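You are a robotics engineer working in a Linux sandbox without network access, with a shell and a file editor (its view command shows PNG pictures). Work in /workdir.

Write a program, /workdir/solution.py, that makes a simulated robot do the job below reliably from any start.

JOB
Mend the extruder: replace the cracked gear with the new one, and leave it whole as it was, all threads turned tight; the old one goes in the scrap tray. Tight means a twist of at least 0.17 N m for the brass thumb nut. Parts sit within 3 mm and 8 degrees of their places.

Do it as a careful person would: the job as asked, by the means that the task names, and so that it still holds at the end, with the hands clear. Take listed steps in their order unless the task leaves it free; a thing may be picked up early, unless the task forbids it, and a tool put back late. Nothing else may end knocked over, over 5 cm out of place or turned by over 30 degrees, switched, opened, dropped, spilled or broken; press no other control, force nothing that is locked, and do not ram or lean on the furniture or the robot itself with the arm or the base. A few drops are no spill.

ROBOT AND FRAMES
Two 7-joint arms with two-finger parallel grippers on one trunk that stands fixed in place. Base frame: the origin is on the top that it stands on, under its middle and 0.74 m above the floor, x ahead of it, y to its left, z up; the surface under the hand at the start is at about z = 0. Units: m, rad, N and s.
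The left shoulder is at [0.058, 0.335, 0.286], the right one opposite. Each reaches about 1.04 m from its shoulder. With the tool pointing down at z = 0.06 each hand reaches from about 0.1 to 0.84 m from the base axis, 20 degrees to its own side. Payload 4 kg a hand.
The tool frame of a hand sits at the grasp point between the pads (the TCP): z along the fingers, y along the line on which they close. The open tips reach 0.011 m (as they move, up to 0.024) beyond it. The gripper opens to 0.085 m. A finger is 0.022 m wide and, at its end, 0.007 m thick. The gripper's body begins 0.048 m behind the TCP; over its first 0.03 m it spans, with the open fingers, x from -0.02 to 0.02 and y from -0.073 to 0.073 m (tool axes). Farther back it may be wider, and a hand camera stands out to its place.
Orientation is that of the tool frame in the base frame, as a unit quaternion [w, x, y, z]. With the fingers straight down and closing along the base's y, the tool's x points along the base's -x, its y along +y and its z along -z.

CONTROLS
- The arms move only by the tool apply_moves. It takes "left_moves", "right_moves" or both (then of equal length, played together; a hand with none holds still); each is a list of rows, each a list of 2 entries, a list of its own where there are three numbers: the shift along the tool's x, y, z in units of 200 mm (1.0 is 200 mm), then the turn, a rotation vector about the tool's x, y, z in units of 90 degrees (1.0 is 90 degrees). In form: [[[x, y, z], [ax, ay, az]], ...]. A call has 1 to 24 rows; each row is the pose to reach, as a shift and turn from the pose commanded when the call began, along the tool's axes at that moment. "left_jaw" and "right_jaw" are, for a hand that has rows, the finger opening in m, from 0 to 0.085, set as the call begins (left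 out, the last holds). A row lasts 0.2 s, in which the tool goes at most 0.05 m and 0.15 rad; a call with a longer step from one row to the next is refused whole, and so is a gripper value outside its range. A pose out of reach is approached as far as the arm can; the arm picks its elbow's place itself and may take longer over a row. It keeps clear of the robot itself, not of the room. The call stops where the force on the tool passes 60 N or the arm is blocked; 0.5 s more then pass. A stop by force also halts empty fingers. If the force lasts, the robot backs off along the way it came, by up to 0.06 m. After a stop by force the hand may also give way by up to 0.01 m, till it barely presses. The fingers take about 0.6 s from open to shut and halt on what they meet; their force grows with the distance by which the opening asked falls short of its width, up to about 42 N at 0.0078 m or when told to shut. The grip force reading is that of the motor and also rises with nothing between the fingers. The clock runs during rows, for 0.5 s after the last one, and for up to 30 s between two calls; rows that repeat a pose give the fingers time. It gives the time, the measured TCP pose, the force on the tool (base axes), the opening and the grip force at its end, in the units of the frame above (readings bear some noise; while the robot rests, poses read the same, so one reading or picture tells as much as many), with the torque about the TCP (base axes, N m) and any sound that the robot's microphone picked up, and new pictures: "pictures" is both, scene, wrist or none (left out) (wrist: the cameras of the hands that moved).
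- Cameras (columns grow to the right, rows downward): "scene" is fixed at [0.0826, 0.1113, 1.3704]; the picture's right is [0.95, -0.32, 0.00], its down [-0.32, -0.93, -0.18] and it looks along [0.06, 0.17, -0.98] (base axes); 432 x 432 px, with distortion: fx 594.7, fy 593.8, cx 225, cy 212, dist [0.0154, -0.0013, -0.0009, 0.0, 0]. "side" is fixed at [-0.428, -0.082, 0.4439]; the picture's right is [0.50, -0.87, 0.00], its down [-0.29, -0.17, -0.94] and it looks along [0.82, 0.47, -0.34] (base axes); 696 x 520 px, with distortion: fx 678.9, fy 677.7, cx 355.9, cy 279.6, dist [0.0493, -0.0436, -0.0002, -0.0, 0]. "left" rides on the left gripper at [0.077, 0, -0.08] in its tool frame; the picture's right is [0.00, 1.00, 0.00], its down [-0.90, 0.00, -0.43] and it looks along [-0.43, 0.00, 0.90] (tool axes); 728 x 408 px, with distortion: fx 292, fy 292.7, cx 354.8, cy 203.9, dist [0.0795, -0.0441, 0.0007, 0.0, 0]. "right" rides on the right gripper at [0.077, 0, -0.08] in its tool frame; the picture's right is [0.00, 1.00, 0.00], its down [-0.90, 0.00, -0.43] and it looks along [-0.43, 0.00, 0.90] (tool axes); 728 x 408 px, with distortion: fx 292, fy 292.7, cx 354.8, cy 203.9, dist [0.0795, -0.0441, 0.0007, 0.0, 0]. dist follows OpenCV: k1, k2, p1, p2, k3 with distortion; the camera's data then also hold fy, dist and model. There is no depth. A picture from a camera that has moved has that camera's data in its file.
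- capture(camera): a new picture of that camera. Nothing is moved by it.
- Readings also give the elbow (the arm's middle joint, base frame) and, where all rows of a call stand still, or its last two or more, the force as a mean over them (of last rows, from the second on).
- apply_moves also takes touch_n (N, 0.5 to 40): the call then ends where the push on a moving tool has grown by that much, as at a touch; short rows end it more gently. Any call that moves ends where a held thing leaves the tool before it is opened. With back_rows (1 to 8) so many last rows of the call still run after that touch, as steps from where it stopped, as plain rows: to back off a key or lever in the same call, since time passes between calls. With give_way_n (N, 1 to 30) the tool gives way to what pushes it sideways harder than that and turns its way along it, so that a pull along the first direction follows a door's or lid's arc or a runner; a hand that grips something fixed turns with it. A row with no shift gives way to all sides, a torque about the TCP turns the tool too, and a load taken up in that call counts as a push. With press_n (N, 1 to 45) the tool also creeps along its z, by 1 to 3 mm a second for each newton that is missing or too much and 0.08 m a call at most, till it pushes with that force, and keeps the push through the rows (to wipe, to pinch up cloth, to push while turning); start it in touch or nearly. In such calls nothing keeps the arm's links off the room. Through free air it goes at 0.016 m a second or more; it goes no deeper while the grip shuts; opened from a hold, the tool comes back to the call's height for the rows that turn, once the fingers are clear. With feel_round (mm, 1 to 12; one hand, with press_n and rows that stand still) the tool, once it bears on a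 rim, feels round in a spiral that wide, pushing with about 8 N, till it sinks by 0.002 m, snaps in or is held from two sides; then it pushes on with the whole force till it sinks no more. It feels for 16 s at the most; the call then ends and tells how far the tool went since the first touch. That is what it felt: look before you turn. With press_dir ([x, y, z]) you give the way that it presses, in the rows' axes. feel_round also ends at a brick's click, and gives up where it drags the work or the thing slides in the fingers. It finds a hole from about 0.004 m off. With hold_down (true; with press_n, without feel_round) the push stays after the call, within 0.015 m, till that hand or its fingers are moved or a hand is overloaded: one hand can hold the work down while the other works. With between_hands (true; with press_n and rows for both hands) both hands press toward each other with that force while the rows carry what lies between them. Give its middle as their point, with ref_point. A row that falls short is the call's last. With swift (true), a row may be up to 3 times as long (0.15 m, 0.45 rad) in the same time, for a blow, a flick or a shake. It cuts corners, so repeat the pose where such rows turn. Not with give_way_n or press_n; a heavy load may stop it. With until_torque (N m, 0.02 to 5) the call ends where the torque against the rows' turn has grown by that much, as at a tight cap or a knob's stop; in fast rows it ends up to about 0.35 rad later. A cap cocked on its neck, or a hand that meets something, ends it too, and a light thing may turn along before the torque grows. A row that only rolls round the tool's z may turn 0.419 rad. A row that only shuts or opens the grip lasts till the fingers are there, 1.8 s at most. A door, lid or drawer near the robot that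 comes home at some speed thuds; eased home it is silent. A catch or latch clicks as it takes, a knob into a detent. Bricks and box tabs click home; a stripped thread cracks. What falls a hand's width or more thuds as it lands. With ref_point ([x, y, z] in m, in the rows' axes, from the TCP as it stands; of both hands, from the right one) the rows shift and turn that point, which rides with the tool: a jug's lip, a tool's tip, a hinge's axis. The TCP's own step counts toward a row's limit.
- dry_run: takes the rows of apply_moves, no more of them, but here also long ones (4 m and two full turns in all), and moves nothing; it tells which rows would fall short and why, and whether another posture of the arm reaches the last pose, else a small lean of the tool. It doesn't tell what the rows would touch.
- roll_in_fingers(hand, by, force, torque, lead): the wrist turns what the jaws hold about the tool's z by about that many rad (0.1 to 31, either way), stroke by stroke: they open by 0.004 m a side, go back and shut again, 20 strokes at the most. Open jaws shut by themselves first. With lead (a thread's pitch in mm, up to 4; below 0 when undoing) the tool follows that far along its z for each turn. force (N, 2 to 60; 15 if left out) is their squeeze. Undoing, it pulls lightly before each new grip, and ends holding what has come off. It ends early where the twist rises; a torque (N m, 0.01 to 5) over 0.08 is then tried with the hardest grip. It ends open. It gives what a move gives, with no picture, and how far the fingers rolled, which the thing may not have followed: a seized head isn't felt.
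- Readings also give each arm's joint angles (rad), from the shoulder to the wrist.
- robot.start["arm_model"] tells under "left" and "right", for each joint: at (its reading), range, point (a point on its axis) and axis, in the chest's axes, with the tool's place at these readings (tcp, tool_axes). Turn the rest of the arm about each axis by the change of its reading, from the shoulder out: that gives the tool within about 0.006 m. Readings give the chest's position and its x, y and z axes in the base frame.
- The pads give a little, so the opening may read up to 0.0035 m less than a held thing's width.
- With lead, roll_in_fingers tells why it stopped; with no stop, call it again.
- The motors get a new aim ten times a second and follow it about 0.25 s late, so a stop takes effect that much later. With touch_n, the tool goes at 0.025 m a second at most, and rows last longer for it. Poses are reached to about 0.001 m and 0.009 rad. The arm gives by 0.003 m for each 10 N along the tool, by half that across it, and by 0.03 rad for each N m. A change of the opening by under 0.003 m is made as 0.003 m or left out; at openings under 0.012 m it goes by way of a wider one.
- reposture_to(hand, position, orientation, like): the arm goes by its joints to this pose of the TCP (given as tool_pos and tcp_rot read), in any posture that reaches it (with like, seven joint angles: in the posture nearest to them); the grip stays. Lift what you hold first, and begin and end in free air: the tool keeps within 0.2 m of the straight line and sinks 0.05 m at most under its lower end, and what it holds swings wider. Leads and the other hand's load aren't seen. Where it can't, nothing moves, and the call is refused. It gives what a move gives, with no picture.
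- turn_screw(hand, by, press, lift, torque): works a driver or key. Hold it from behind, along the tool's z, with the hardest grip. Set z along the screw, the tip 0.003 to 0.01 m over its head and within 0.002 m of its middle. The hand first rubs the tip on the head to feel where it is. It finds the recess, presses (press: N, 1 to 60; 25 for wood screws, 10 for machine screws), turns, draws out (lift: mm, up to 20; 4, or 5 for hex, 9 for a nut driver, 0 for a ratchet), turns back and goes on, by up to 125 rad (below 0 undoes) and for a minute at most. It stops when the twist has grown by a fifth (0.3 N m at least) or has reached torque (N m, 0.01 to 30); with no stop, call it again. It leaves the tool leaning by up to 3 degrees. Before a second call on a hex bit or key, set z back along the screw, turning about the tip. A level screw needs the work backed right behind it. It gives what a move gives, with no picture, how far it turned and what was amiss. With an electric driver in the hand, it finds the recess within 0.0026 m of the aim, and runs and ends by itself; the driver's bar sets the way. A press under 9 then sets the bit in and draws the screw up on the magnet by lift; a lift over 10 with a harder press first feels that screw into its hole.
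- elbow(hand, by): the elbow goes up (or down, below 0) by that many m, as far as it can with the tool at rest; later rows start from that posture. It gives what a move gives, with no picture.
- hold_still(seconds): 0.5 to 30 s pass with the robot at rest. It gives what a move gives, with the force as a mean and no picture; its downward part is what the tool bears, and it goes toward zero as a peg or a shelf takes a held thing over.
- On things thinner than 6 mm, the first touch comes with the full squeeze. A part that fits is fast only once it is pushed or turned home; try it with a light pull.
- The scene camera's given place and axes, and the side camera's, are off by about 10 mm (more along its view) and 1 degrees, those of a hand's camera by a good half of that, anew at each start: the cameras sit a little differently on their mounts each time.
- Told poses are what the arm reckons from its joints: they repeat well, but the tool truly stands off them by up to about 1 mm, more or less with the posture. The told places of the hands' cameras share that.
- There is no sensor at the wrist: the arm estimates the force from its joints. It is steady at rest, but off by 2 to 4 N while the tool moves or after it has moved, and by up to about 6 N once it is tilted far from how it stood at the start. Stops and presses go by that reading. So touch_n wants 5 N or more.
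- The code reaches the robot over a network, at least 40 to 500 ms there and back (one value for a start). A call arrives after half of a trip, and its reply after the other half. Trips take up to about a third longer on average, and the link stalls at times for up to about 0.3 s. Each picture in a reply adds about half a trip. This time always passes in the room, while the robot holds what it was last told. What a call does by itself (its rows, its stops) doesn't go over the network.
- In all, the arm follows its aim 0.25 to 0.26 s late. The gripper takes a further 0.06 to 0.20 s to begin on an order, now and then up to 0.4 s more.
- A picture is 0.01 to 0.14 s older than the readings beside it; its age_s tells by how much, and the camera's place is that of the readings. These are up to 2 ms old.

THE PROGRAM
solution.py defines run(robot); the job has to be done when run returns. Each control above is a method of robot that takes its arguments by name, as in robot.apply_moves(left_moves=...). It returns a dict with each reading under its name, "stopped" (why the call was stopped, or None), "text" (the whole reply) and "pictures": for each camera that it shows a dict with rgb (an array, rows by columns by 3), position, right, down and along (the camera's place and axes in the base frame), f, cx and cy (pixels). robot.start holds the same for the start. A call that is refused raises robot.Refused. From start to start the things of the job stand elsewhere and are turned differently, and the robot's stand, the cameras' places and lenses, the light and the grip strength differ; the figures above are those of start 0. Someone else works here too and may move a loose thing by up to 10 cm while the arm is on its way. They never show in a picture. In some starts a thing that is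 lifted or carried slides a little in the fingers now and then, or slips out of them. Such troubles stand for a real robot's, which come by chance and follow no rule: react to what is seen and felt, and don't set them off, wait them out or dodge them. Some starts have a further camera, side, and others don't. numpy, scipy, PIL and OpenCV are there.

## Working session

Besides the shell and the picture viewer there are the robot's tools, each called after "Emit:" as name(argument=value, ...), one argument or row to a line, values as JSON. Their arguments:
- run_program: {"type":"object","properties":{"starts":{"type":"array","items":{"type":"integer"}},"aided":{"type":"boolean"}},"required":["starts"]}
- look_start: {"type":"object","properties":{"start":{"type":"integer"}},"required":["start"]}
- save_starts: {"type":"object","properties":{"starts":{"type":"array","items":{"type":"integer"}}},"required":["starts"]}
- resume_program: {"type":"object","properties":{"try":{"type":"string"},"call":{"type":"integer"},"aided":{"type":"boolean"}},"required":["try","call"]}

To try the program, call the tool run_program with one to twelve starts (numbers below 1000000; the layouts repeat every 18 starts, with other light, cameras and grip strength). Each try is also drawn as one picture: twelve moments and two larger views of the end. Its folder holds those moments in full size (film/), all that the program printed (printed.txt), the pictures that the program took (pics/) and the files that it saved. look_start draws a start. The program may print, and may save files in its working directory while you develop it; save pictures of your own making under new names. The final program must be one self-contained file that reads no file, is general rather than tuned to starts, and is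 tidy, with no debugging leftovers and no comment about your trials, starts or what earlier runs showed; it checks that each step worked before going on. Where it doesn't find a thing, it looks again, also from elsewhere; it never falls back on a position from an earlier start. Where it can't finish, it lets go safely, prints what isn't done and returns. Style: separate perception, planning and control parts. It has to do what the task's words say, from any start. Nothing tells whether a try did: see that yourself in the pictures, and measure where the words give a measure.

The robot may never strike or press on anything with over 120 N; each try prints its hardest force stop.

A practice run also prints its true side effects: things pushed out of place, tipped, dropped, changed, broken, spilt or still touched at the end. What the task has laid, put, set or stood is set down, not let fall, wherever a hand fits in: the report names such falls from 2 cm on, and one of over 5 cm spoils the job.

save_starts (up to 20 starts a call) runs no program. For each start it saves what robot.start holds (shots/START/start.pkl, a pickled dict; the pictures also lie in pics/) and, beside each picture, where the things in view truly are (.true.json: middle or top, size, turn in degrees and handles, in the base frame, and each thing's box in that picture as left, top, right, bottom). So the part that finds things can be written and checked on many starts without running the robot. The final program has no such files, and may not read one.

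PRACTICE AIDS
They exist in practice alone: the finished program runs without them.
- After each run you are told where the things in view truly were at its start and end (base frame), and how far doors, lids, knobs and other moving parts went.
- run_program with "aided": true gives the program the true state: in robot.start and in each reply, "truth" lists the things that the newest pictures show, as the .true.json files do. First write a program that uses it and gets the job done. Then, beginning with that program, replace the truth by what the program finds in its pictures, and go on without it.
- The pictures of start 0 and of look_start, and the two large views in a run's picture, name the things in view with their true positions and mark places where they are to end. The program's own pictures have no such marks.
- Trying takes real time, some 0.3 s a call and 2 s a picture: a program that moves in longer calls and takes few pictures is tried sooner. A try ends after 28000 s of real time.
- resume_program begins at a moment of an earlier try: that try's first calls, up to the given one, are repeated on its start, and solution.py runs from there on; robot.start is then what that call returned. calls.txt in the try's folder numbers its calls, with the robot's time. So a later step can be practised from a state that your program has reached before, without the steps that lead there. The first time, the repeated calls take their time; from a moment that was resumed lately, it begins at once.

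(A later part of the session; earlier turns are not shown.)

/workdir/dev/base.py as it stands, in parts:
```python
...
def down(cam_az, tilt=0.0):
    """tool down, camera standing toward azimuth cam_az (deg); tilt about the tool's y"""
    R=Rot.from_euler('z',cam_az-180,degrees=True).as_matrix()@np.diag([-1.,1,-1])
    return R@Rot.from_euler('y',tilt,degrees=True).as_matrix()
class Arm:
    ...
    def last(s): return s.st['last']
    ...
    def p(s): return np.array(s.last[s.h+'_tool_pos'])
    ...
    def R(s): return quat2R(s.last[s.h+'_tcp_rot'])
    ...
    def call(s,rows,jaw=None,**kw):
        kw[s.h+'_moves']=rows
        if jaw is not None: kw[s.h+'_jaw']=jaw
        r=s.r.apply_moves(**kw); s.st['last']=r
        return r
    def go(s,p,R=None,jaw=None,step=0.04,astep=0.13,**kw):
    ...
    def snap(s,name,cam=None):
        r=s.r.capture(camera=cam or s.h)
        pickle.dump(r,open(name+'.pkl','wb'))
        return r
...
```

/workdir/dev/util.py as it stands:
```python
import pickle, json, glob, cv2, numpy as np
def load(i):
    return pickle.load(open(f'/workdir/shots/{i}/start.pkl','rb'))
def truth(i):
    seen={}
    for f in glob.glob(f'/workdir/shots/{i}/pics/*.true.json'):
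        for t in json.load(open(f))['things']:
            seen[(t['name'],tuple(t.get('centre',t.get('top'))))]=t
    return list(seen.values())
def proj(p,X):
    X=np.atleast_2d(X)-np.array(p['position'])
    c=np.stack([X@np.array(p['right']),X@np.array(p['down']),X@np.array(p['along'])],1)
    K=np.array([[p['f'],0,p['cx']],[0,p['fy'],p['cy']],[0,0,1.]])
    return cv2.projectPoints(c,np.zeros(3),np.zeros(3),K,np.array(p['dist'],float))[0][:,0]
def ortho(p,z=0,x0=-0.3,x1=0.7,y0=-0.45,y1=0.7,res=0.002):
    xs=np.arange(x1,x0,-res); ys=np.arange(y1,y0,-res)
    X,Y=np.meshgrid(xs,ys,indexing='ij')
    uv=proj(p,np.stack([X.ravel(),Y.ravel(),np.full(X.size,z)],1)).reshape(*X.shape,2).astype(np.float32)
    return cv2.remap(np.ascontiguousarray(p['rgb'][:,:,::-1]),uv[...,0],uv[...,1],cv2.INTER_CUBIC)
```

View /workdir/runs/003_start0/film.png

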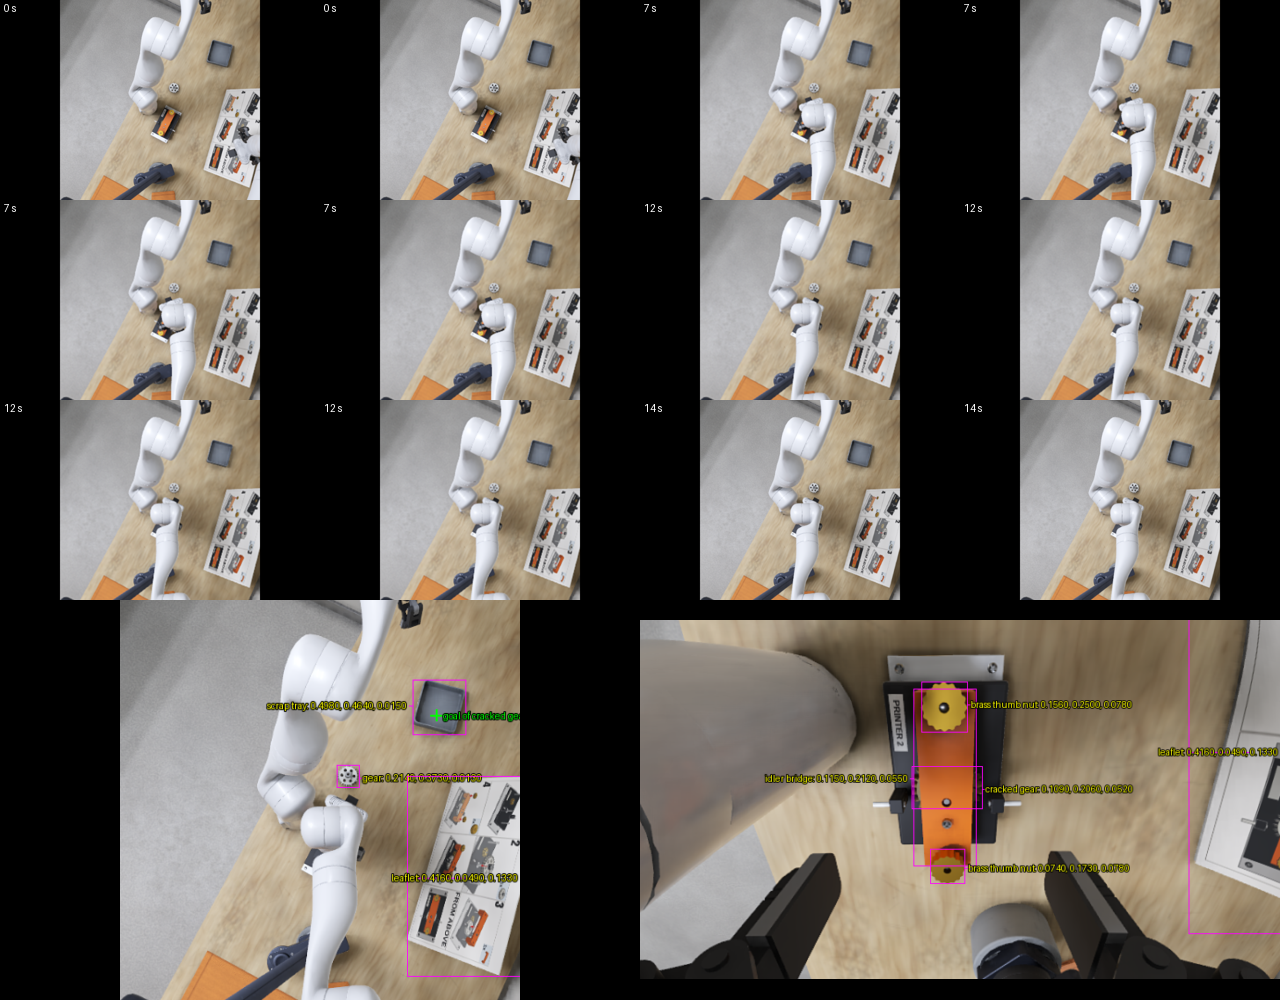

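```bash
cd /workdir; cat > dev/e2.py <<'EOF'
import re
def probe(A,appr,camrel,z,d0=0.15,d1=0.07):
    B=np.array([0.06,0.33,z]); u=np.array([np.cos(np.radians(appr)),np.sin(np.radians(appr)),0])
    p0,R0=A.p,A.R
    az0=np.degrees(np.arctan2(R0[1,0],R0[0,0]))
    az=appr+camrel
    def row(p,a):
        return [(R0.T@(p-p0)/0.2).tolist(),[0,0,-(a-az0)/90]]
    rows=[row(B+u*0.2,az0),row(B+u*0.2,(az0+az)/2),row(B+u*0.2,az)]
    ds=np.linspace(d0,d1,21)
    rows+=[row(B+u*d,az) for d in ds]
    t=A.r.dry_run(right_moves=rows)['text']
    m=re.search(r'\(row (\d+): ([^;]*); short by ([\d.]+) m and ([\d.]+)',t)
    if not m: return 'ok' if 'every' in t else t
    k=int(m.group(1))
    if k<=3: return 'pre:'+m.group(2)[-9:]
    return '%d%s'%(round(1000*(ds[k-4]+float(m.group(3)))),'B' if 'body' in m.group(2) else 'A' if 'other' in m.group(2) else m.group(2))
def run(robot):
    st={'last':robot.start}
    A=Arm(robot,'right',st); L=Arm(robot,'left',st)
    A.go(A.p+[0,0,0.37-A.p[2]])
    A.go([0.16,0.12,0.36],down(180))
    A.go([0.16,0.12,0.3],down(90))
    A.go([0.16,0.12,0.2],down(0))
    for laz in (None,90,130):
        if laz is not None:
            a=np.radians(laz)
            L.go([0.06+0.5*np.cos(a),0.33+0.5*np.sin(a),0.35],down(laz+180-40))
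            print(L.last['left_elbow'])
        for jaw in (0.085,0.035):
            A.jaw(jaw)
            for appr in (-45,-80):
                print('left',laz,'jaw',jaw,'appr',appr,[(c,probe(A,appr,c,0.078)) for c in (-20,0,30,60,90,120,150,180)])
    A.snap('s','side')
EOF
cat dev/base.py dev/e2.py > solution.py
```

```text
(no output)
```

Emit:
run_program(
  starts=[0],
)

```text
start 0: the program ran to its end; ended at 33 s after 109 calls; force stops 0; side effects: none; picture: runs/004_start0/film.png
truly, at the start (base frame, m): gear middle [0.214, 0.373, 0.013], turned 35.0 degrees; idler bridge middle [0.115, 0.212, 0.055], turned -137.0 degrees; brass thumb nut middle [0.156, 0.25, 0.078], turned -137.0 degrees; brass thumb nut middle [0.074, 0.173, 0.078], turned -137.0 degrees; cracked gear middle [0.109, 0.206, 0.052], turned -137.0 degrees; tray top [0.498, 0.464, 0.004], turned -125.0 degrees; leaflet middle [0.416, 0.049, 0.133], turned -127.0 degrees; scrap tray middle [0.498, 0.464, 0.015], turned -125.0 degrees
truly, at the end (base frame, m): gear middle [0.214, 0.373, 0.013], turned 35.0 degrees; idler bridge middle [0.115, 0.212, 0.055], turned -137.0 degrees; brass thumb nut middle [0.156, 0.25, 0.078], turned -137.0 degrees; brass thumb nut middle [0.074, 0.173, 0.078], turned -137.0 degrees; cracked gear middle [0.109, 0.206, 0.052], turned -137.0 degrees; tray top [0.498, 0.464, 0.004], turned -125.0 degrees; leaflet middle [0.416, 0.049, 0.133], turned -127.0 degrees
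-0.4 -0.1  0.7] ang 0.0 q [ 1.686  0.483  0.499  1.635 -0.253  1.089 -1.117] F [0.5, -1.5, 0.4] open 0.0853 t 11.0
jaw 0.085 0.0853 0.0 F [0.6, -1.4, 0.5] None 11.8
left None jaw 0.085 appr -45 [(-20, '111B'), (0, '109B'), (30, '109A'), (60, '122B'), (90, '130B'), (120, '118A'), (150, '141A'), (180, '153B')]
left None jaw 0.085 appr -80 [(-20, '111B'), (0, '109A'), (30, '108B'), (60, '119B'), (90, '128B'), (120, '122A'), (150, '142A'), (180, '151B')]
jaw 0.035 0.0349 0.0 F [0.6, -1.4, 0.4] None 14.6
left None jaw 0.035 appr -45 [(-20, '111B'), (0, '109B'), (30, '109A'), (60, '116B'), (90, '123B'), (120, '118A'), (150, '141A'), (180, '153B')]
left None jaw 0.035 appr -80 [(-20, '111B'), (0, '109A'), (30, '108B'), (60, '114B'), (90, '120B'), (120, '122A'), (150, '142A'), (180, '151B')]
left at [0.0615 0.8289 0.3496] err [ 1.5 -1.1 -0.4] ang 0.27 q [-1.15   0.51   0.773  1.154 -0.351  1.604 -2.171] F [-1.5, 0.3, 0.6] open 0.0853 t 19.5
[0.1391, 0.5239, 0.6511]
jaw 0.085 0.0848 0.0 F [-0.3, -1.0, 1.0] None 20.6
left 90 jaw 0.085 appr -45 [(-20, '111B'), (0, '109B'), (30, '108A'), (60, '122B'), (90, '130B'), (120, '122A'), (150, '142A'), (180, '153B')]
left 90 jaw 0.085 appr -80 [(-20, '110B'), (0, '108B'), (30, '107B'), (60, '119B'), (90, '128B'), (120, '121A'), (150, '139A'), (180, '151B')]
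jaw 0.035 0.0351 0.0 F [-0.4, -1.1, 1.1] None 23.2
left 90 jaw 0.035 appr -45 [(-20, '111B'), (0, '109B'), (30, '108A'), (60, '116B'), (90, '123B'), (120, '122A'), (150, '142A'), (180, '153B')]
left 90 jaw 0.035 appr -80 [(-20, '110B'), (0, '108B'), (30, '107B'), (60, '114B'), (90, '120B'), (120, '121A'), (150, '139A'), (180, '151B')]
left at [-0.261   0.7139  0.3519] err [0.4 0.9 1.9] ang 0.28 q [-1.773  0.557  0.949  1.14  -0.44   1.646 -2.107] F [-0.7, -2.0, 0.8] open 0.0853 t 27.7
[0.0071, 0.55, 0.6401]
jaw 0.085 0.0853 0.1 F [-0.3, -1.1, 1.1] None 29.1
left 130 jaw 0.085 appr -45 [(-20, '111B'), (0, '109B'), (30, '108B'), (60, '122B'), (90, '130B'), (120, '121A'), (150, '139B'), (180, '153B')]
left 130 jaw 0.085 appr -80 [(-20, '109B'), (0, '107B'), (30, '107B'), (60, '119B'), (90, '128B'), (120, '117A'), (150, '135B'), (180, '151B')]
jaw 0.035 0.0349 0.1 F [-0.3, -1.1, 1.1] None 31.7
left 130 jaw 0.035 appr -45 [(-20, '111B'), (0, '109B'), (30, '108B'), (60, '116B'), (90, '123B'), (120, '121A'), (150, '139B'), (180, '153B')]
left 130 jaw 0.035 appr -80 [(-20, '109B'), (0, '107B'), (30, '107B'), (60, '114B'), (90, '120B'), (120, '117A'), (150, '135B'), (180, '151B')]
```

```bash
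cd /workdir; d=$(ls -d runs/* | tail -1); cut -c1-330 $d/printed.txt
```

```text
right at [0.3764 0.0045 0.3698] err [-0.1 -0.4 -0.2] ang 0.11 q [ 0.796  0.354 -0.023  1.22   0.007  1.566  2.325] F [0.1, 0.0, 0.4] open 0.0853 t 1.2
right at [0.1607 0.1198 0.3603] err [ 0.7 -0.2  0.3] ang 0.0 q [ 1.257  0.363 -0.141  1.244  0.051  1.538  1.751] F [-0.1, -0.7, 0.6] open 0.0853 t 3.9
right at [0.1595 0.1207 0.2997] err [-0.5  0.7 -0.3] ang 0.23 q [ 1.449  0.377  0.148  1.412 -0.059  1.36   0.272] F [0.6, -2.3, -0.6] open 0.0853 t 7.1
right at [0.1596 0.1199 0.2007] err [-0.4 -0.1  0.7] ang 0.0 q [ 1.686  0.483  0.499  1.635 -0.253  1.089 -1.117] F [0.5, -1.5, 0.4] open 0.0853 t 11.0
jaw 0.085 0.0853 0.0 F [0.6, -1.4, 0.5] None 11.8
left None jaw 0.085 appr -45 [(-20, '111B'), (0, '109B'), (30, '109A'), (60, '122B'), (90, '130B'), (120, '118A'), (150, '141A'), (180, '153B')]
left None jaw 0.085 appr -80 [(-20, '111B'), (0, '109A'), (30, '108B'), (60, '119B'), (90, '128B'), (120, '122A'), (150, '142A'), (180, '151B')]
jaw 0.035 0.0349 0.0 F [0.6, -1.4, 0.4] None 14.6
left None jaw 0.035 appr -45 [(-20, '111B'), (0, '109B'), (30, '109A'), (60, '116B'), (90, '123B'), (120, '118A'), (150, '141A'), (180, '153B')]
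left None jaw 0.035 appr -80 [(-20, '111B'), (0, '109A'), (30, '108B'), (60, '114B'), (90, '120B'), (120, '122A'), (150, '142A'), (180, '151B')]
left at [0.0615 0.8289 0.3496] err [ 1.5 -1.1 -0.4] ang 0.27 q [-1.15   0.51   0.773  1.154 -0.351  1.604 -2.171] F [-1.5, 0.3, 0.6] open 0.0853 t 19.5
[0.1391, 0.5239, 0.6511]
jaw 0.085 0.0848 0.0 F [-0.3, -1.0, 1.0] None 20.6
left 90 jaw 0.085 appr -45 [(-20, '111B'), (0, '109B'), (30, '108A'), (60, '122B'), (90, '130B'), (120, '122A'), (150, '142A'), (180, '153B')]
left 90 jaw 0.085 appr -80 [(-20, '110B'), (0, '108B'), (30, '107B'), (60, '119B'), (90, '128B'), (120, '121A'), (150, '139A'), (180, '151B')]
jaw 0.035 0.0351 0.0 F [-0.4, -1.1, 1.1] None 23.2
left 90 jaw 0.035 appr -45 [(-20, '111B'), (0, '109B'), (30, '108A'), (60, '116B'), (90, '123B'), (120, '122A'), (150, '142A'), (180, '153B')]
left 90 jaw 0.035 appr -80 [(-20, '110B'), (0, '108B'), (30, '107B'), (60, '114B'), (90, '120B'), (120, '121A'), (150, '139A'), (180, '151B')]
left at [-0.261   0.7139  0.3519] err [0.4 0.9 1.9] ang 0.28 q [-1.773  0.557  0.949  1.14  -0.44   1.646 -2.107] F [-0.7, -2.0, 0.8] open 0.0853 t 27.7
[0.0071, 0.55, 0.6401]
jaw 0.085 0.0853 0.1 F [-0.3, -1.1, 1.1] None 29.1
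left 130 jaw 0.085 appr -45 [(-20, '111B'), (0, '109B'), (30, '108B'), (60, '122B'), (90, '130B'), (120, '121A'), (150, '139B'), (180, '153B')]
left 130 jaw 0.085 appr -80 [(-20, '109B'), (0, '107B'), (30, '107B'), (60, '119B'), (90, '128B'), (120, '117A'), (150, '135B'), (180, '151B')]
jaw 0.035 0.0349 0.1 F [-0.3, -1.1, 1.1] None 31.7
left 130 jaw 0.035 appr -45 [(-20, '111B'), (0, '109B'), (30, '108B'), (60, '116B'), (90, '123B'), (120, '121A'), (150, '139B'), (180, '153B')]
left 130 jaw 0.035 appr -80 [(-20, '109B'), (0, '107B'), (30, '107B'), (60, '114B'), (90, '120B'), (120, '117A'), (150, '135B'), (180, '151B')]
```

```bash
cd /workdir; cat >> dev/base.py <<'EOF'
def brief(r,h='right'):
    keep=[l for l in r['text'].split('\n') if not l.startswith(('left_' if h=='right' else 'right_','chest',h+'_elbow',h+'_tcp'))]
    return ' | '.join(keep)
def tru(r,name):
    return [(t['centre'],t['yaw'],t['tilt']) for t in r.get('truth',[]) if t['name']==name]
EOF
cat > dev/e3.py <<'EOF'
def run(robot):
    st={'last':robot.start}
    A=Arm(robot,'right',st); L=Arm(robot,'left',st)
    T=robot.start['truth']
    br=[t for t in T if t['name']=='idler bridge'][0]
    nuts=[t for t in T if t['name']=='brass thumb nut']
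    A.go(A.p+[0,0,0.37-A.p[2]])
    A.go([0.16,0.12,0.36],down(180))
    A.go([0.16,0.12,0.3],down(90))
    A.go([0.16,0.12,0.2],down(0))
    n=np.array(nuts[1]['centre'])
    A.go([n[0],n[1],0.14],down(0),jaw=0.036)
    A.snap('b0')
    A.go([n[0],n[1],0.099],down(0),step=0.02)
    A.go([n[0],n[1],0.099],down(0))
    A.snap('b1')
    for k in range(6):
        r=robot.roll_in_fingers(hand='right',by=-6.28,lead=-1.0); st['last']=r
        print(brief(r)); 
        r=A.snap('b2_%d'%k); print(tru(r,'brass thumb nut'))
        if st['last']['right_opening']<0.026: break
EOF
cat dev/base.py dev/e3.py > solution.py
```

```text
(no output)
```

Emit:
run_program(
  starts=[0],
  aided=true,
)

```text
start 0: the program ran to its end; ended at 244 s after 21 calls; force stops 0; side effects: none; picture: runs/005_start0/film.png
truly, at the start (base frame, m): gear middle [0.214, 0.373, 0.013], turned 35.0 degrees; idler bridge middle [0.115, 0.212, 0.055], turned -137.0 degrees; brass thumb nut middle [0.156, 0.25, 0.078], turned -137.0 degrees; brass thumb nut middle [0.074, 0.173, 0.078], turned -137.0 degrees; cracked gear middle [0.109, 0.206, 0.052], turned -137.0 degrees; tray top [0.498, 0.464, 0.004], turned -125.0 degrees; leaflet middle [0.416, 0.049, 0.133], turned -127.0 degrees; scrap tray middle [0.498, 0.464, 0.015], turned -125.0 degrees
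truly, at the end (base frame, m): gear middle [0.214, 0.373, 0.013], turned 35.0 degrees; idler bridge middle [0.115, 0.212, 0.055], turned -137.0 degrees; brass thumb nut middle [0.156, 0.25, 0.078], turned -137.0 degrees; brass thumb nut middle [0.074, 0.173, 0.083], turned -138.0 degrees; cracked gear middle [0.109, 0.206, 0.052], turned -137.0 degrees; tray top [0.498, 0.464, 0.004], turned -125.0 degrees; leaflet middle [0.416, 0.049, 0.133], turned -127.0 degrees; scrap tray middle [0.498, 0.464, 0.015], turned -125.0 degrees
3  0.0988] err [ 0.   0.  -0.2] ang 0.38 q [ 1.796  0.702  0.414  1.613 -0.337  0.897 -1.265] F [0.0, 0.4, -0.1] open 0.0356 t 13.5
t: 47.6 | right_tool_pos: [0.0745, 0.1735, 0.0995] | right_force: [-0.6, -1.0, 1.1] | right_mean force: [-0.56, -0.93, 1.11] | right_torque: [0.32, -0.13, -0.01] | right_opening: 0.0356 | right_gripper_force: 0.0 | right_joint angles: [1.215, 0.759, -0.539, 1.574, 0.445, 0.939, 1.21] | fingers rolled: -6.283 | strokes: 4
[([0.156, 0.25, 0.078], -137.0, 0), ([0.074, 0.173, 0.079], -137.0, 0)]
t: 87.0 | right_tool_pos: [0.0746, 0.1736, 0.1003] | right_force: [-1.3, -2.2, -2.1] | right_mean force: [-1.28, -2.09, -1.96] | right_torque: [0.37, -0.33, -0.02] | right_opening: 0.0356 | right_gripper_force: 0.1 | right_joint angles: [1.183, 0.778, -0.606, 1.566, 0.503, 0.969, 1.154] | fingers rolled: -6.283 | strokes: 4
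[([0.156, 0.25, 0.078], -137.0, 0), ([0.074, 0.173, 0.08], -138.0, 0)]
t: 126.5 | right_tool_pos: [0.0737, 0.1734, 0.1011] | right_force: [1.4, -0.9, -0.7] | right_mean force: [1.24, -0.86, -0.72] | right_torque: [0.21, 0.24, 0.02] | right_opening: 0.0356 | right_gripper_force: 0.1 | right_joint angles: [1.171, 0.789, -0.635, 1.56, 0.529, 0.988, 1.131] | fingers rolled: -6.283 | strokes: 4
[([0.156, 0.25, 0.078], -137.0, 0), ([0.074, 0.173, 0.081], -138.0, 0)]
t: 165.8 | right_tool_pos: [0.0745, 0.1737, 0.1023] | right_force: [0.2, 0.3, 0.0] | right_mean force: [0.23, 0.12, 0.05] | right_torque: [0.02, -0.03, -0.16] | right_opening: 0.0356 | right_gripper_force: 0.1 | right_joint angles: [1.169, 0.792, -0.648, 1.555, 0.543, 1.002, 1.117] | fingers rolled: -6.283 | strokes: 4
[([0.156, 0.25, 0.078], -137.0, 0), ([0.074, 0.173, 0.082], -138.0, 0)]
t: 204.4 | right_tool_pos: [0.0733, 0.1736, 0.1036] | right_force: [-1.3, -0.9, -1.3] | right_mean force: [-1.29, -0.85, -1.26] | right_torque: [0.22, -0.2, 0.06] | right_opening: 0.0356 | right_gripper_force: 0.0 | right_joint angles: [1.171, 0.791, -0.653, 1.557, 0.552, 1.004, 1.105] | fingers rolled: -6.283 | strokes: 4
[([0.156, 0.25, 0.078], -137.0, 0), ([0.074, 0.173, 0.082], -138.0, 0)]
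t: 243.9 | right_tool_pos: [0.0736, 0.1734, 0.1044] | right_force: [-1.1, -1.1, 0.7] | right_mean force: [-1.08, -1.17, 0.75] | right_torque: [0.3, -0.08, 0.02] | right_opening: 0.0356 | right_gripper_force: 0.1 | right_joint angles: [1.173, 0.785, -0.653, 1.564, 0.56, 0.998, 1.1] | fingers rolled: -6.283 | strokes: 4
[([0.156, 0.25, 0.078], -137.0, 0), ([0.074, 0.173, 0.083], -138.0, 0)]
```

```bash
cd /workdir; cat > dev/mont.py <<'EOF'
import sys, cv2, numpy as np
# mont.py cols scale x0 y0 x1 y1 files...
cols=int(sys.argv[1]); sc=float(sys.argv[2]); x0,y0,x1,y1=map(int,sys.argv[3:7])
ims=[]
for f in sys.argv[7:]:
    im=cv2.imread(f)[y0:y1,x0:x1]
    im=cv2.resize(im,(int((x1-x0)*sc),int((y1-y0)*sc)),interpolation=cv2.INTER_CUBIC if sc>1 else cv2.INTER_AREA)
    cv2.putText(im,f.split('/')[-1][:-4],(3,14),0,0.45,(0,0,255),1)
    ims.append(im)
while len(ims)%cols: ims.append(np.zeros_like(ims[0]))
cv2.imwrite('/workdir/pics/m1.png',np.vstack([np.hstack(ims[i:i+cols]) for i in range(0,len(ims),cols)]))
EOF
ls runs/005_start0/pics/*.png; cat runs/005_start0/calls.txt | tail -3; P=runs/005_start0/pics; python3 dev/mont.py 2 2 200 100 520 408 runs/003_start0/pics/010_right.png $(ls $P/*right.png | sed -n '2p;3p;$p')
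cat > dev/e4.py <<'EOF'
def run(robot):
    st={'last':robot.hold_still(seconds=0.5)}
    A=Arm(robot,'right',st); L=Arm(robot,'left',st)
    for k in range(12):
        r=robot.roll_in_fingers(hand='right',by=-6.28,lead=-0.8); st['last']=r
        print(brief(r)); 
        r=A.snap('b2_%d'%k); print(tru(r,'brass thumb nut'))
        if st['last']['right_opening']<0.026: break
    A.go(A.p+[0,0,0.02])
    r=A.snap('b3'); print(tru(r,'brass thumb nut'))
EOF
cat dev/base.py dev/e4.py > solution.py
```

```text
runs/005_start0/pics/000_left.png
runs/005_start0/pics/000_right.png
runs/005_start0/pics/000_scene.png
runs/005_start0/pics/000_side.png
runs/005_start0/pics/007_right.png
runs/005_start0/pics/011_right.png
runs/005_start0/pics/014_right.png
runs/005_start0/pics/017_right.png
runs/005_start0/pics/020_right.png
runs/005_start0/pics/023_right.png
runs/005_start0/pics/026_right.png
runs/005_start0/pics/029_right.png
19 204.5 s capture
20 243.9 s roll_in_fingers
21 244.0 s capture
```

View /workdir/pics/m1.png

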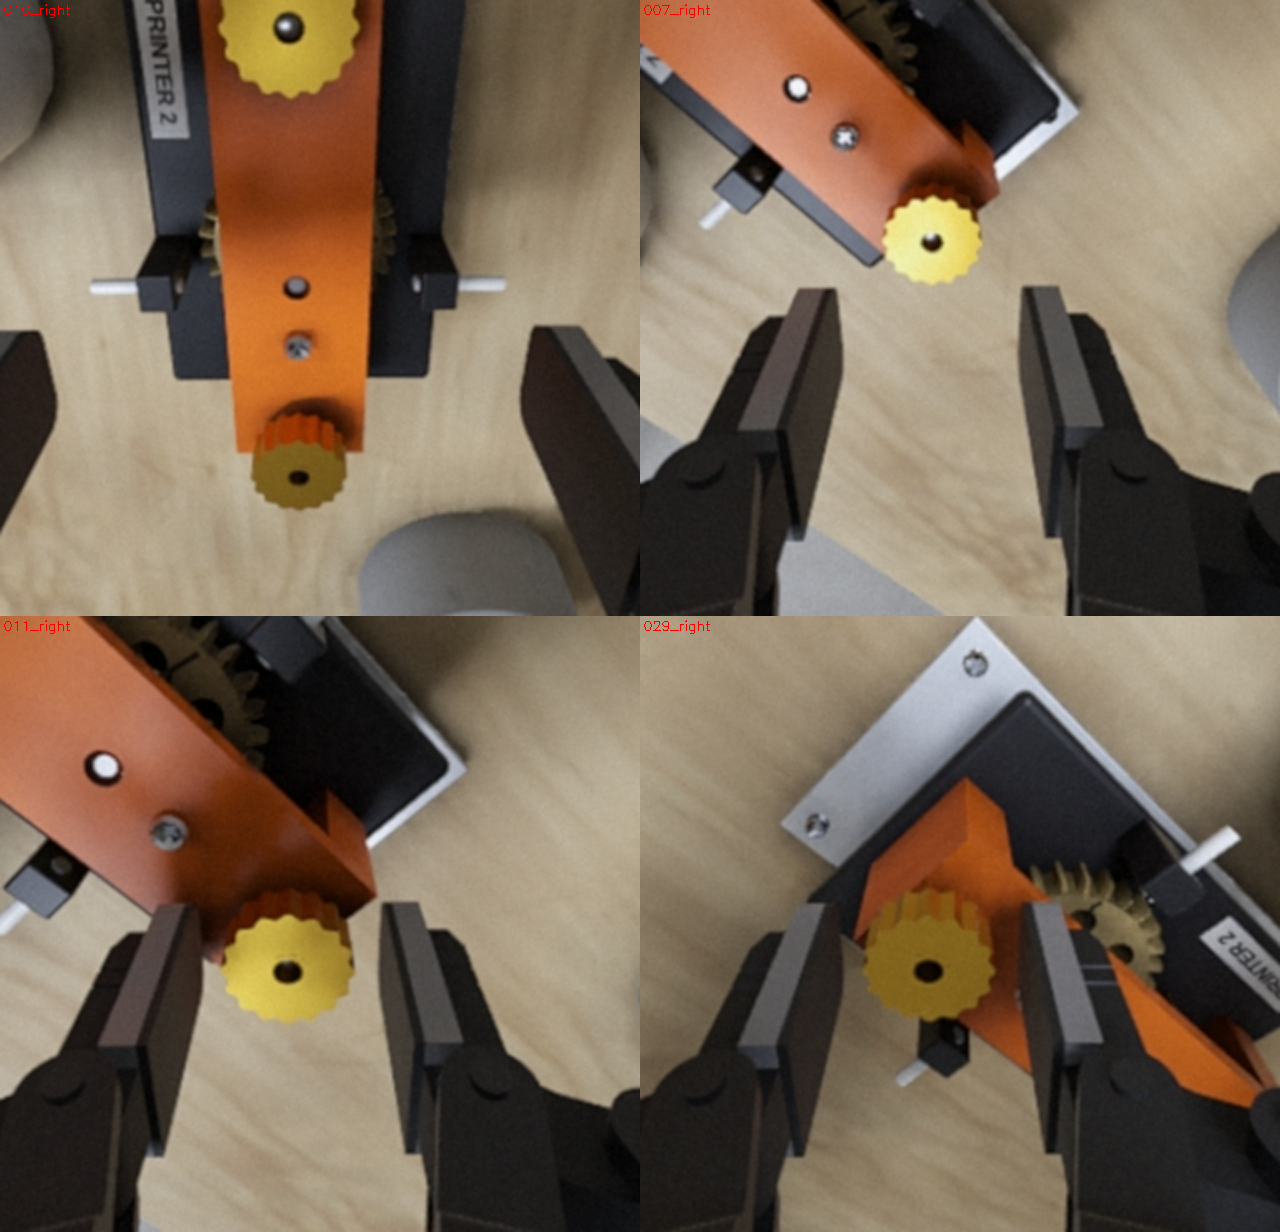

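Emit:
resume_program(
  try="runs/005_start0",
  call=20,
  aided=true,
)

```text
start 0: the program ran to its end; ended at 254 s after 5 calls; force stops 0; side effects: ex nut1 is still touched; picture: runs/006_start0/film.png
truly, at the start (base frame, m): gear middle [0.214, 0.373, 0.013], turned 35.0 degrees; idler bridge middle [0.115, 0.212, 0.055], turned -137.0 degrees; brass thumb nut middle [0.156, 0.25, 0.078], turned -137.0 degrees; brass thumb nut middle [0.074, 0.173, 0.078], turned -137.0 degrees; cracked gear middle [0.109, 0.206, 0.052], turned -137.0 degrees; tray top [0.498, 0.464, 0.004], turned -125.0 degrees; leaflet middle [0.416, 0.049, 0.133], turned -127.0 degrees; scrap tray middle [0.498, 0.464, 0.015], turned -125.0 degrees
truly, at the end (base frame, m): gear middle [0.214, 0.373, 0.013], turned 35.0 degrees; idler bridge middle [0.115, 0.212, 0.055], turned -137.0 degrees; brass thumb nut middle [0.156, 0.25, 0.078], turned -137.0 degrees; brass thumb nut middle [0.074, 0.174, 0.109], turned -28.0 degrees; cracked gear middle [0.109, 0.206, 0.052], turned -137.0 degrees; tray top [0.498, 0.464, 0.004], turned -125.0 degrees; leaflet middle [0.416, 0.049, 0.133], turned -127.0 degrees; scrap tray middle [0.498, 0.464, 0.015], turned -125.0 degrees
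t: 253.2 | right_tool_pos: [0.0736, 0.1735, 0.1095] | right_force: [-0.7, -2.5, -1.8] | right_torque: [0.53, -0.08, 0.0] | right_opening: 0.0237 | right_gripper_force: 41.4 | right_joint angles: [0.99, 0.962, -1.086, 1.553, 0.909, 1.211, 2.761] | fingers rolled: -1.92 | strokes: 2 | stopped: it has come off its thread and is still held
[([0.156, 0.25, 0.078], -137.0, 0), ([0.074, 0.173, 0.088], -28.0, 2)]
right at [0.0734 0.1732 0.1298] err [-0.2 -0.3  0.3] ang 0.0 q [ 0.984  0.934 -1.107  1.531  0.881  1.248  2.782] F [-0.3, -0.8, -2.4] open 0.0237 t 254.2
[([0.156, 0.25, 0.078], -137.0, 0), ([0.074, 0.174, 0.109], -28.0, 2)]
```

```bash
cd /workdir; cat runs/006_start0/calls.txt | tail -6; ls runs/006_start0/pics/
cat > dev/e5.py <<'EOF'
def az_of(R): return np.degrees(np.arctan2(R[1,0],R[0,0]))
def spin(A,deg,dz=0,jaw=None,wait=0,rate=0.4,**kw):
    n=int(np.ceil(abs(np.radians(deg))/rate))
    rows=[[[0,0,0],[0,0,0]]]*wait+[[[0,0,dz*k/n/0.2],[0,0,deg*k/n/90]] for k in range(1,n+1)]
    r=A.call(rows,jaw,**kw)
    print('spin',deg,'az',round(az_of(A.R)),A.p,'F',r['right_force'],'T',r['right_torque'],r['right_opening'],r['right_gripper_force'],r['stopped'],r['t'])
    return r
def run(robot):
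    st={'last':robot.hold_still(seconds=0.5)}
    A=Arm(robot,'right',st); L=Arm(robot,'left',st)
    t0=time.time()
    spin(A,100);spin(A,100)
    A.snap('c0')
    A.go([0.074,0.1735,0.1095],down(75),step=0.01)
    A.go([0.074,0.1735,0.1095],down(75))
    A.snap('c1')
    r=A.call([[[0,0,0],[0,0,0]]]*8,press_n=6); print(brief(r))
    print(tru(A.snap('c2'),'brass thumb nut'))
    for k in range(16):
        r=spin(A,150,0.00033,jaw=0.022,wait=2,until_torque=0.12)
        if k<3 or r['stopped']: print(tru(A.snap('c3'),'brass thumb nut'))
        if r['stopped']: break
        spin(A,-150,jaw=0.034,wait=2)
    print(brief(r))
    print('real',time.time()-t0)
EOF
cat dev/base.py dev/e5.py > solution.py
```

```text
20 243.9 s roll_in_fingers
21 245.0 s hold_still
22 253.2 s roll_in_fingers
23 253.3 s capture
24 254.2 s apply_moves
25 254.2 s capture
032_right.json
032_right.png
034_right.json
034_right.png
```

Emit:
resume_program(
  try="runs/006_start0",
  call=25,
  aided=true,
)

```text
start 0: the program ran to its end; ended at 281 s after 17 calls; force stops 0; side effects: ex nut1 is still touched; picture: runs/007_start0/film.png
truly, at the start (base frame, m): gear middle [0.214, 0.373, 0.013], turned 35.0 degrees; idler bridge middle [0.115, 0.212, 0.055], turned -137.0 degrees; brass thumb nut middle [0.156, 0.25, 0.078], turned -137.0 degrees; brass thumb nut middle [0.074, 0.173, 0.078], turned -137.0 degrees; cracked gear middle [0.109, 0.206, 0.052], turned -137.0 degrees; tray top [0.498, 0.464, 0.004], turned -125.0 degrees; leaflet middle [0.416, 0.049, 0.133], turned -127.0 degrees; scrap tray middle [0.498, 0.464, 0.015], turned -125.0 degrees
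truly, at the end (base frame, m): gear middle [0.214, 0.373, 0.013], turned 35.0 degrees; idler bridge middle [0.115, 0.212, 0.055], turned -137.0 degrees; brass thumb nut middle [0.156, 0.25, 0.078], turned -137.0 degrees; brass thumb nut middle [0.074, 0.173, 0.083], turned -77.0 degrees; cracked gear middle [0.109, 0.206, 0.052], turned -137.0 degrees; tray top [0.498, 0.464, 0.004], turned -125.0 degrees; leaflet middle [0.416, 0.049, 0.133], turned -127.0 degrees; scrap tray middle [0.498, 0.464, 0.015], turned -125.0 degrees
spin 100 az -172 [0.0731 0.1745 0.1297] F [0.0, -0.6, 0.2] T [0.16, -0.09, 0.05] 0.0237 41.4 None 257.3
spin 100 az 107 [0.0739 0.1731 0.1299] F [-0.8, -0.6, -0.7] T [0.22, -0.18, -0.13] 0.0237 42.3 None 259.3
right at [0.0736 0.1734 0.1298] err [-0.4 -0.1 20.3] ang 31.3 q [ 1.972  0.717  0.702  1.573 -0.485  1.044  0.712] F [0.4, -0.3, 0.6] open 0.0237 t 260.2
right at [0.0737 0.1734 0.1296] err [-0.3 -0.1 20.1] ang 31.29 q [ 1.972  0.717  0.702  1.573 -0.485  1.044  0.712] F [0.3, -0.2, 0.6] open 0.0237 t 261.0
t: 263.3 | right_tool_pos: [0.0741, 0.1734, 0.114] | right_force: [-2.6, 0.1, 1.2] | right_mean force: [-0.9, -0.37, 0.16] | right_torque: [0.15, -0.52, 0.08] | right_opening: 0.0237 | right_gripper_force: 41.9 | right_joint angles: [1.962, 0.738, 0.682, 1.59, -0.497, 1.005, 0.723] | right joints allow a turn about the tool's z of: [0.0, -3.491]
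[([0.156, 0.25, 0.078], -137.0, 0), ([0.074, 0.173, 0.093], 151.0, 2)]
spin 150 az -44 [0.0741 0.1732 0.1141] F [-1.4, -0.9, -0.7] T [0.26, -0.22, 0.02] 0.0237 19.9 None 267.5
[([0.156, 0.25, 0.078], -137.0, 0), ([0.074, 0.173, 0.093], 1.0, 2)]
spin -150 az 107 [0.0744 0.1739 0.1137] F [-0.1, -0.6, -1.7] T [0.13, -0.02, 0.02] 0.034 0.1 None 271.0
spin 150 az -44 [0.074  0.1731 0.1139] F [-0.8, -1.0, -1.8] T [0.32, -0.27, -0.06] 0.022 0.0 None 274.2
[([0.156, 0.25, 0.078], -137.0, 0), ([0.074, 0.173, 0.083], -38.0, 0)]
spin -150 az 107 [0.0743 0.1741 0.1131] F [0.7, -1.5, 0.1] T [0.34, 0.1, 0.0] 0.034 0.1 None 277.9
spin 150 az 30 [0.0728 0.173  0.1134] F [0.0, -0.8, 0.7] T [0.41, -0.03, -0.03] 0.022 0.6 stopped in row 7 (right hand): the torque grew by the amount asked; the commanded pose is now the measured one 280.5
[([0.156, 0.25, 0.078], -137.0, 0), ([0.074, 0.173, 0.083], -77.0, 0)]
t: 280.5 | right_tool_pos: [0.0728, 0.173, 0.1134] | right_force: [0.0, -0.8, 0.7] | right_torque: [0.41, -0.03, -0.03] | right_opening: 0.022 | right_gripper_force: 0.6 | right_joint angles: [1.679, 0.665, 0.208, 1.583, -0.145, 0.918, -0.897] | right joints allow a turn about the tool's z of: [1.745, -4.887] | stopped in row 7 (right hand): the torque grew by the amount asked; the commanded pose is now the measured one
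real 34.05825066566467
```

```bash
cd /workdir; d=$(ls -d runs/* | tail -1); cut -c1-330 $d/printed.txt
```

```text
spin 100 az -172 [0.0731 0.1745 0.1297] F [0.0, -0.6, 0.2] T [0.16, -0.09, 0.05] 0.0237 41.4 None 257.3
spin 100 az 107 [0.0739 0.1731 0.1299] F [-0.8, -0.6, -0.7] T [0.22, -0.18, -0.13] 0.0237 42.3 None 259.3
right at [0.0736 0.1734 0.1298] err [-0.4 -0.1 20.3] ang 31.3 q [ 1.972  0.717  0.702  1.573 -0.485  1.044  0.712] F [0.4, -0.3, 0.6] open 0.0237 t 260.2
right at [0.0737 0.1734 0.1296] err [-0.3 -0.1 20.1] ang 31.29 q [ 1.972  0.717  0.702  1.573 -0.485  1.044  0.712] F [0.3, -0.2, 0.6] open 0.0237 t 261.0
t: 263.3 | right_tool_pos: [0.0741, 0.1734, 0.114] | right_force: [-2.6, 0.1, 1.2] | right_mean force: [-0.9, -0.37, 0.16] | right_torque: [0.15, -0.52, 0.08] | right_opening: 0.0237 | right_gripper_force: 41.9 | right_joint angles: [1.962, 0.738, 0.682, 1.59, -0.497, 1.005, 0.723] | right joints allow a turn about the tool's z 
[([0.156, 0.25, 0.078], -137.0, 0), ([0.074, 0.173, 0.093], 151.0, 2)]
spin 150 az -44 [0.0741 0.1732 0.1141] F [-1.4, -0.9, -0.7] T [0.26, -0.22, 0.02] 0.0237 19.9 None 267.5
[([0.156, 0.25, 0.078], -137.0, 0), ([0.074, 0.173, 0.093], 1.0, 2)]
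spin -150 az 107 [0.0744 0.1739 0.1137] F [-0.1, -0.6, -1.7] T [0.13, -0.02, 0.02] 0.034 0.1 None 271.0
spin 150 az -44 [0.074  0.1731 0.1139] F [-0.8, -1.0, -1.8] T [0.32, -0.27, -0.06] 0.022 0.0 None 274.2
[([0.156, 0.25, 0.078], -137.0, 0), ([0.074, 0.173, 0.083], -38.0, 0)]
spin -150 az 107 [0.0743 0.1741 0.1131] F [0.7, -1.5, 0.1] T [0.34, 0.1, 0.0] 0.034 0.1 None 277.9
spin 150 az 30 [0.0728 0.173  0.1134] F [0.0, -0.8, 0.7] T [0.41, -0.03, -0.03] 0.022 0.6 stopped in row 7 (right hand): the torque grew by the amount asked; the commanded pose is now the measured one 280.5
[([0.156, 0.25, 0.078], -137.0, 0), ([0.074, 0.173, 0.083], -77.0, 0)]
t: 280.5 | right_tool_pos: [0.0728, 0.173, 0.1134] | right_force: [0.0, -0.8, 0.7] | right_torque: [0.41, -0.03, -0.03] | right_opening: 0.022 | right_gripper_force: 0.6 | right_joint angles: [1.679, 0.665, 0.208, 1.583, -0.145, 0.918, -0.897] | right joints allow a turn about the tool's z of: [1.745, -4.887] | stopped in row 7 
real 34.05825066566467
```

```bash
cd /workdir
cat >> dev/base.py <<'EOF'
def az_of(R): return np.degrees(np.arctan2(R[1,0],R[0,0]))
def spin(A,deg,dz=0,jaw=None,wait=0,rate=0.4,**kw):
    n=max(1,int(np.ceil(abs(np.radians(deg))/rate)))
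    rows=[[[0,0,0],[0,0,0]]]*wait+[[[0,0,dz*k/n/0.2],[0,0,deg*k/n/90]] for k in range(1,n+1)]
    r=A.call(rows,jaw,**kw)
    print('spin',deg,'az',round(az_of(A.R),1),A.p,'F',r['right_force'],'T',r['right_torque'],r['right_opening'],r['right_gripper_force'],r['stopped'],r['t'],[l for l in r['text'].split('\n') if 'sound' in l or 'heard' in l], tru(r,'brass thumb nut')[1:] if kw.get('pictures') else '')
    return r
EOF
cat > dev/e6.py <<'EOF'
def run(robot):
    st={'last':robot.hold_still(seconds=0.5)}
    A=Arm(robot,'right',st); L=Arm(robot,'left',st)
    t0=time.time()
    c=np.array([0.074,0.1735,0.104])
    A.go(A.p,down(60),jaw=0.034)
    A.go(c,down(60),step=0.01); A.go(c,down(60))
    for k in range(12):
        r=spin(A,160,0.00036,jaw=0.022,wait=2,pictures='wrist' if k in (0,1,5,11) else 'none')
        spin(A,-160,jaw=0.034,wait=2)
    A.go([c[0],c[1],A.p[2]],down(60))
    A.jaw(0.0,2)
    for k in range(8):
        r=spin(A,20,0.00004,pictures='wrist')
    print(brief(r))
    print('real',time.time()-t0)
EOF
cat dev/base.py dev/e6.py > solution.py
```

```text
(no output)
```

Emit:
resume_program(
  try="runs/007_start0",
  call=42,
  aided=true,
)

```text
start 0: the program ran to its end; ended at 378 s after 38 calls; force stops 0; side effects: ex nut1 is still touched; picture: runs/008_start0/film.png
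truly, at the start (base frame, m): gear middle [0.214, 0.373, 0.013], turned 35.0 degrees; idler bridge middle [0.115, 0.212, 0.055], turned -137.0 degrees; brass thumb nut middle [0.156, 0.25, 0.078], turned -137.0 degrees; brass thumb nut middle [0.074, 0.173, 0.078], turned -137.0 degrees; cracked gear middle [0.109, 0.206, 0.052], turned -137.0 degrees; tray top [0.498, 0.464, 0.004], turned -125.0 degrees; leaflet middle [0.416, 0.049, 0.133], turned -127.0 degrees; scrap tray middle [0.498, 0.464, 0.015], turned -125.0 degrees
truly, at the end (base frame, m): gear middle [0.214, 0.373, 0.013], turned 35.0 degrees; idler bridge middle [0.115, 0.212, 0.055], turned -137.0 degrees; brass thumb nut middle [0.156, 0.25, 0.078], turned -137.0 degrees; brass thumb nut middle [0.074, 0.173, 0.079], turned 66.0 degrees; cracked gear middle [0.109, 0.206, 0.052], turned -137.0 degrees; tray top [0.498, 0.464, 0.004], turned -125.0 degrees; leaflet middle [0.416, 0.049, 0.133], turned -127.0 degrees; scrap tray middle [0.498, 0.464, 0.015], turned -125.0 degrees
 F [-0.1, -0.8, -0.5] T [0.17, 0.0, 0.06] 0.0344 0.0 None 345.8 [] 
spin 160 az -100.7 [0.0743 0.1727 0.1002] F [0.3, -4.5, -0.2] T [0.12, 0.05, -0.01] 0.0237 19.7 None 349.2 [] [([0.074, 0.173, 0.08], -177.0, 0)]
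spin -160 az 59.9 [0.0748 0.1746 0.1005] F [-0.1, -1.0, -1.1] T [0.46, -0.11, -0.13] 0.034 0.1 None 353.4 [] 
spin 160 az -100.4 [0.0743 0.1728 0.0996] F [2.1, -6.5, 0.2] T [0.23, 0.05, -0.09] 0.0239 19.5 None 356.8 [] [([0.074, 0.173, 0.079], 27.0, 0)]
spin -160 az 59.7 [0.0751 0.1742 0.0998] F [-0.8, -1.4, 0.4] T [0.36, -0.2, 0.0] 0.0344 0.0 None 360.8 [] 
spin 160 az -100.8 [0.0742 0.1725 0.099 ] F [0.7, -3.9, -1.2] T [0.1, -0.11, 0.04] 0.0244 20.0 None 364.4 [] [([0.074, 0.173, 0.079], -134.0, 0)]
spin -160 az 59.8 [0.0744 0.1743 0.0991] F [-0.4, -1.2, -0.4] T [0.39, -0.12, 0.01] 0.0344 0.1 None 367.7 [] 
right at [0.0744 0.1732 0.0988] err [ 0.4 -0.3 -0.3] ang 0.42 q [ 1.026  0.904 -0.937  1.569  0.789  1.091 -1.119] F [-0.5, 0.4, -0.4] open 0.0344 t 368.5
jaw 0.0 0.0237 41.3 F [-0.5, 0.5, -0.2] None 369.7
spin 20 az 39.9 [0.0745 0.1733 0.0988] F [2.5, 0.0, 0.0] T [0.19, 0.41, -0.15] 0.0237 41.7 None 370.5 [] [([0.074, 0.173, 0.079], -154.0, 0)]
spin 20 az 20.0 [0.0744 0.1732 0.0987] F [2.6, 0.1, 0.4] T [0.25, 0.4, 0.0] 0.0237 41.9 None 372.1 [] [([0.074, 0.173, 0.079], -174.0, 0)]
spin 20 az -0.0 [0.0744 0.1732 0.0987] F [0.3, 1.6, -2.7] T [0.25, 0.17, 0.05] 0.0237 42.1 None 372.9 [] [([0.074, 0.173, 0.079], 166.0, 0)]
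spin 20 az -20.1 [0.0744 0.1733 0.0987] F [1.8, 0.6, 1.6] T [0.21, 0.27, -0.26] 0.0237 41.8 None 374.5 [] [([0.074, 0.173, 0.079], 146.0, 0)]
spin 20 az -39.9 [0.0744 0.1733 0.0987] F [0.5, 2.0, -1.5] T [0.18, 0.06, 0.02] 0.0237 41.7 None 375.4 [] [([0.074, 0.173, 0.079], 126.0, 0)]
spin 20 az -60.3 [0.0745 0.1732 0.0987] F [1.1, 1.0, 1.9] T [0.05, 0.1, -0.13] 0.0237 41.7 None 376.3 [] [([0.074, 0.173, 0.079], 106.0, 0)]
spin 20 az -80.3 [0.0745 0.1732 0.0987] F [0.3, 1.4, -2.4] T [0.0, 0.05, -0.21] 0.0237 41.9 None 377.2 [] [([0.074, 0.173, 0.079], 86.0, 0)]
spin 20 az -100.2 [0.0745 0.1732 0.0986] F [0.2, 0.5, -3.1] T [0.13, 0.06, -0.03] 0.0237 41.8 None 378.2 [] [([0.074, 0.173, 0.079], 66.0, 0)]
t: 378.2 | right_tool_pos: [0.0745, 0.1732, 0.0986] | right_force: [0.2, 0.5, -3.1] | right_torque: [0.13, 0.06, -0.03] | right_opening: 0.0237 | right_gripper_force: 41.8 | right_joint angles: [1.934, 0.75, 0.654, 1.616, -0.532, 0.96, -2.845] | right joints allow a turn about the tool's z of: [0.0, -6.283]
real 139.8146104812622
```

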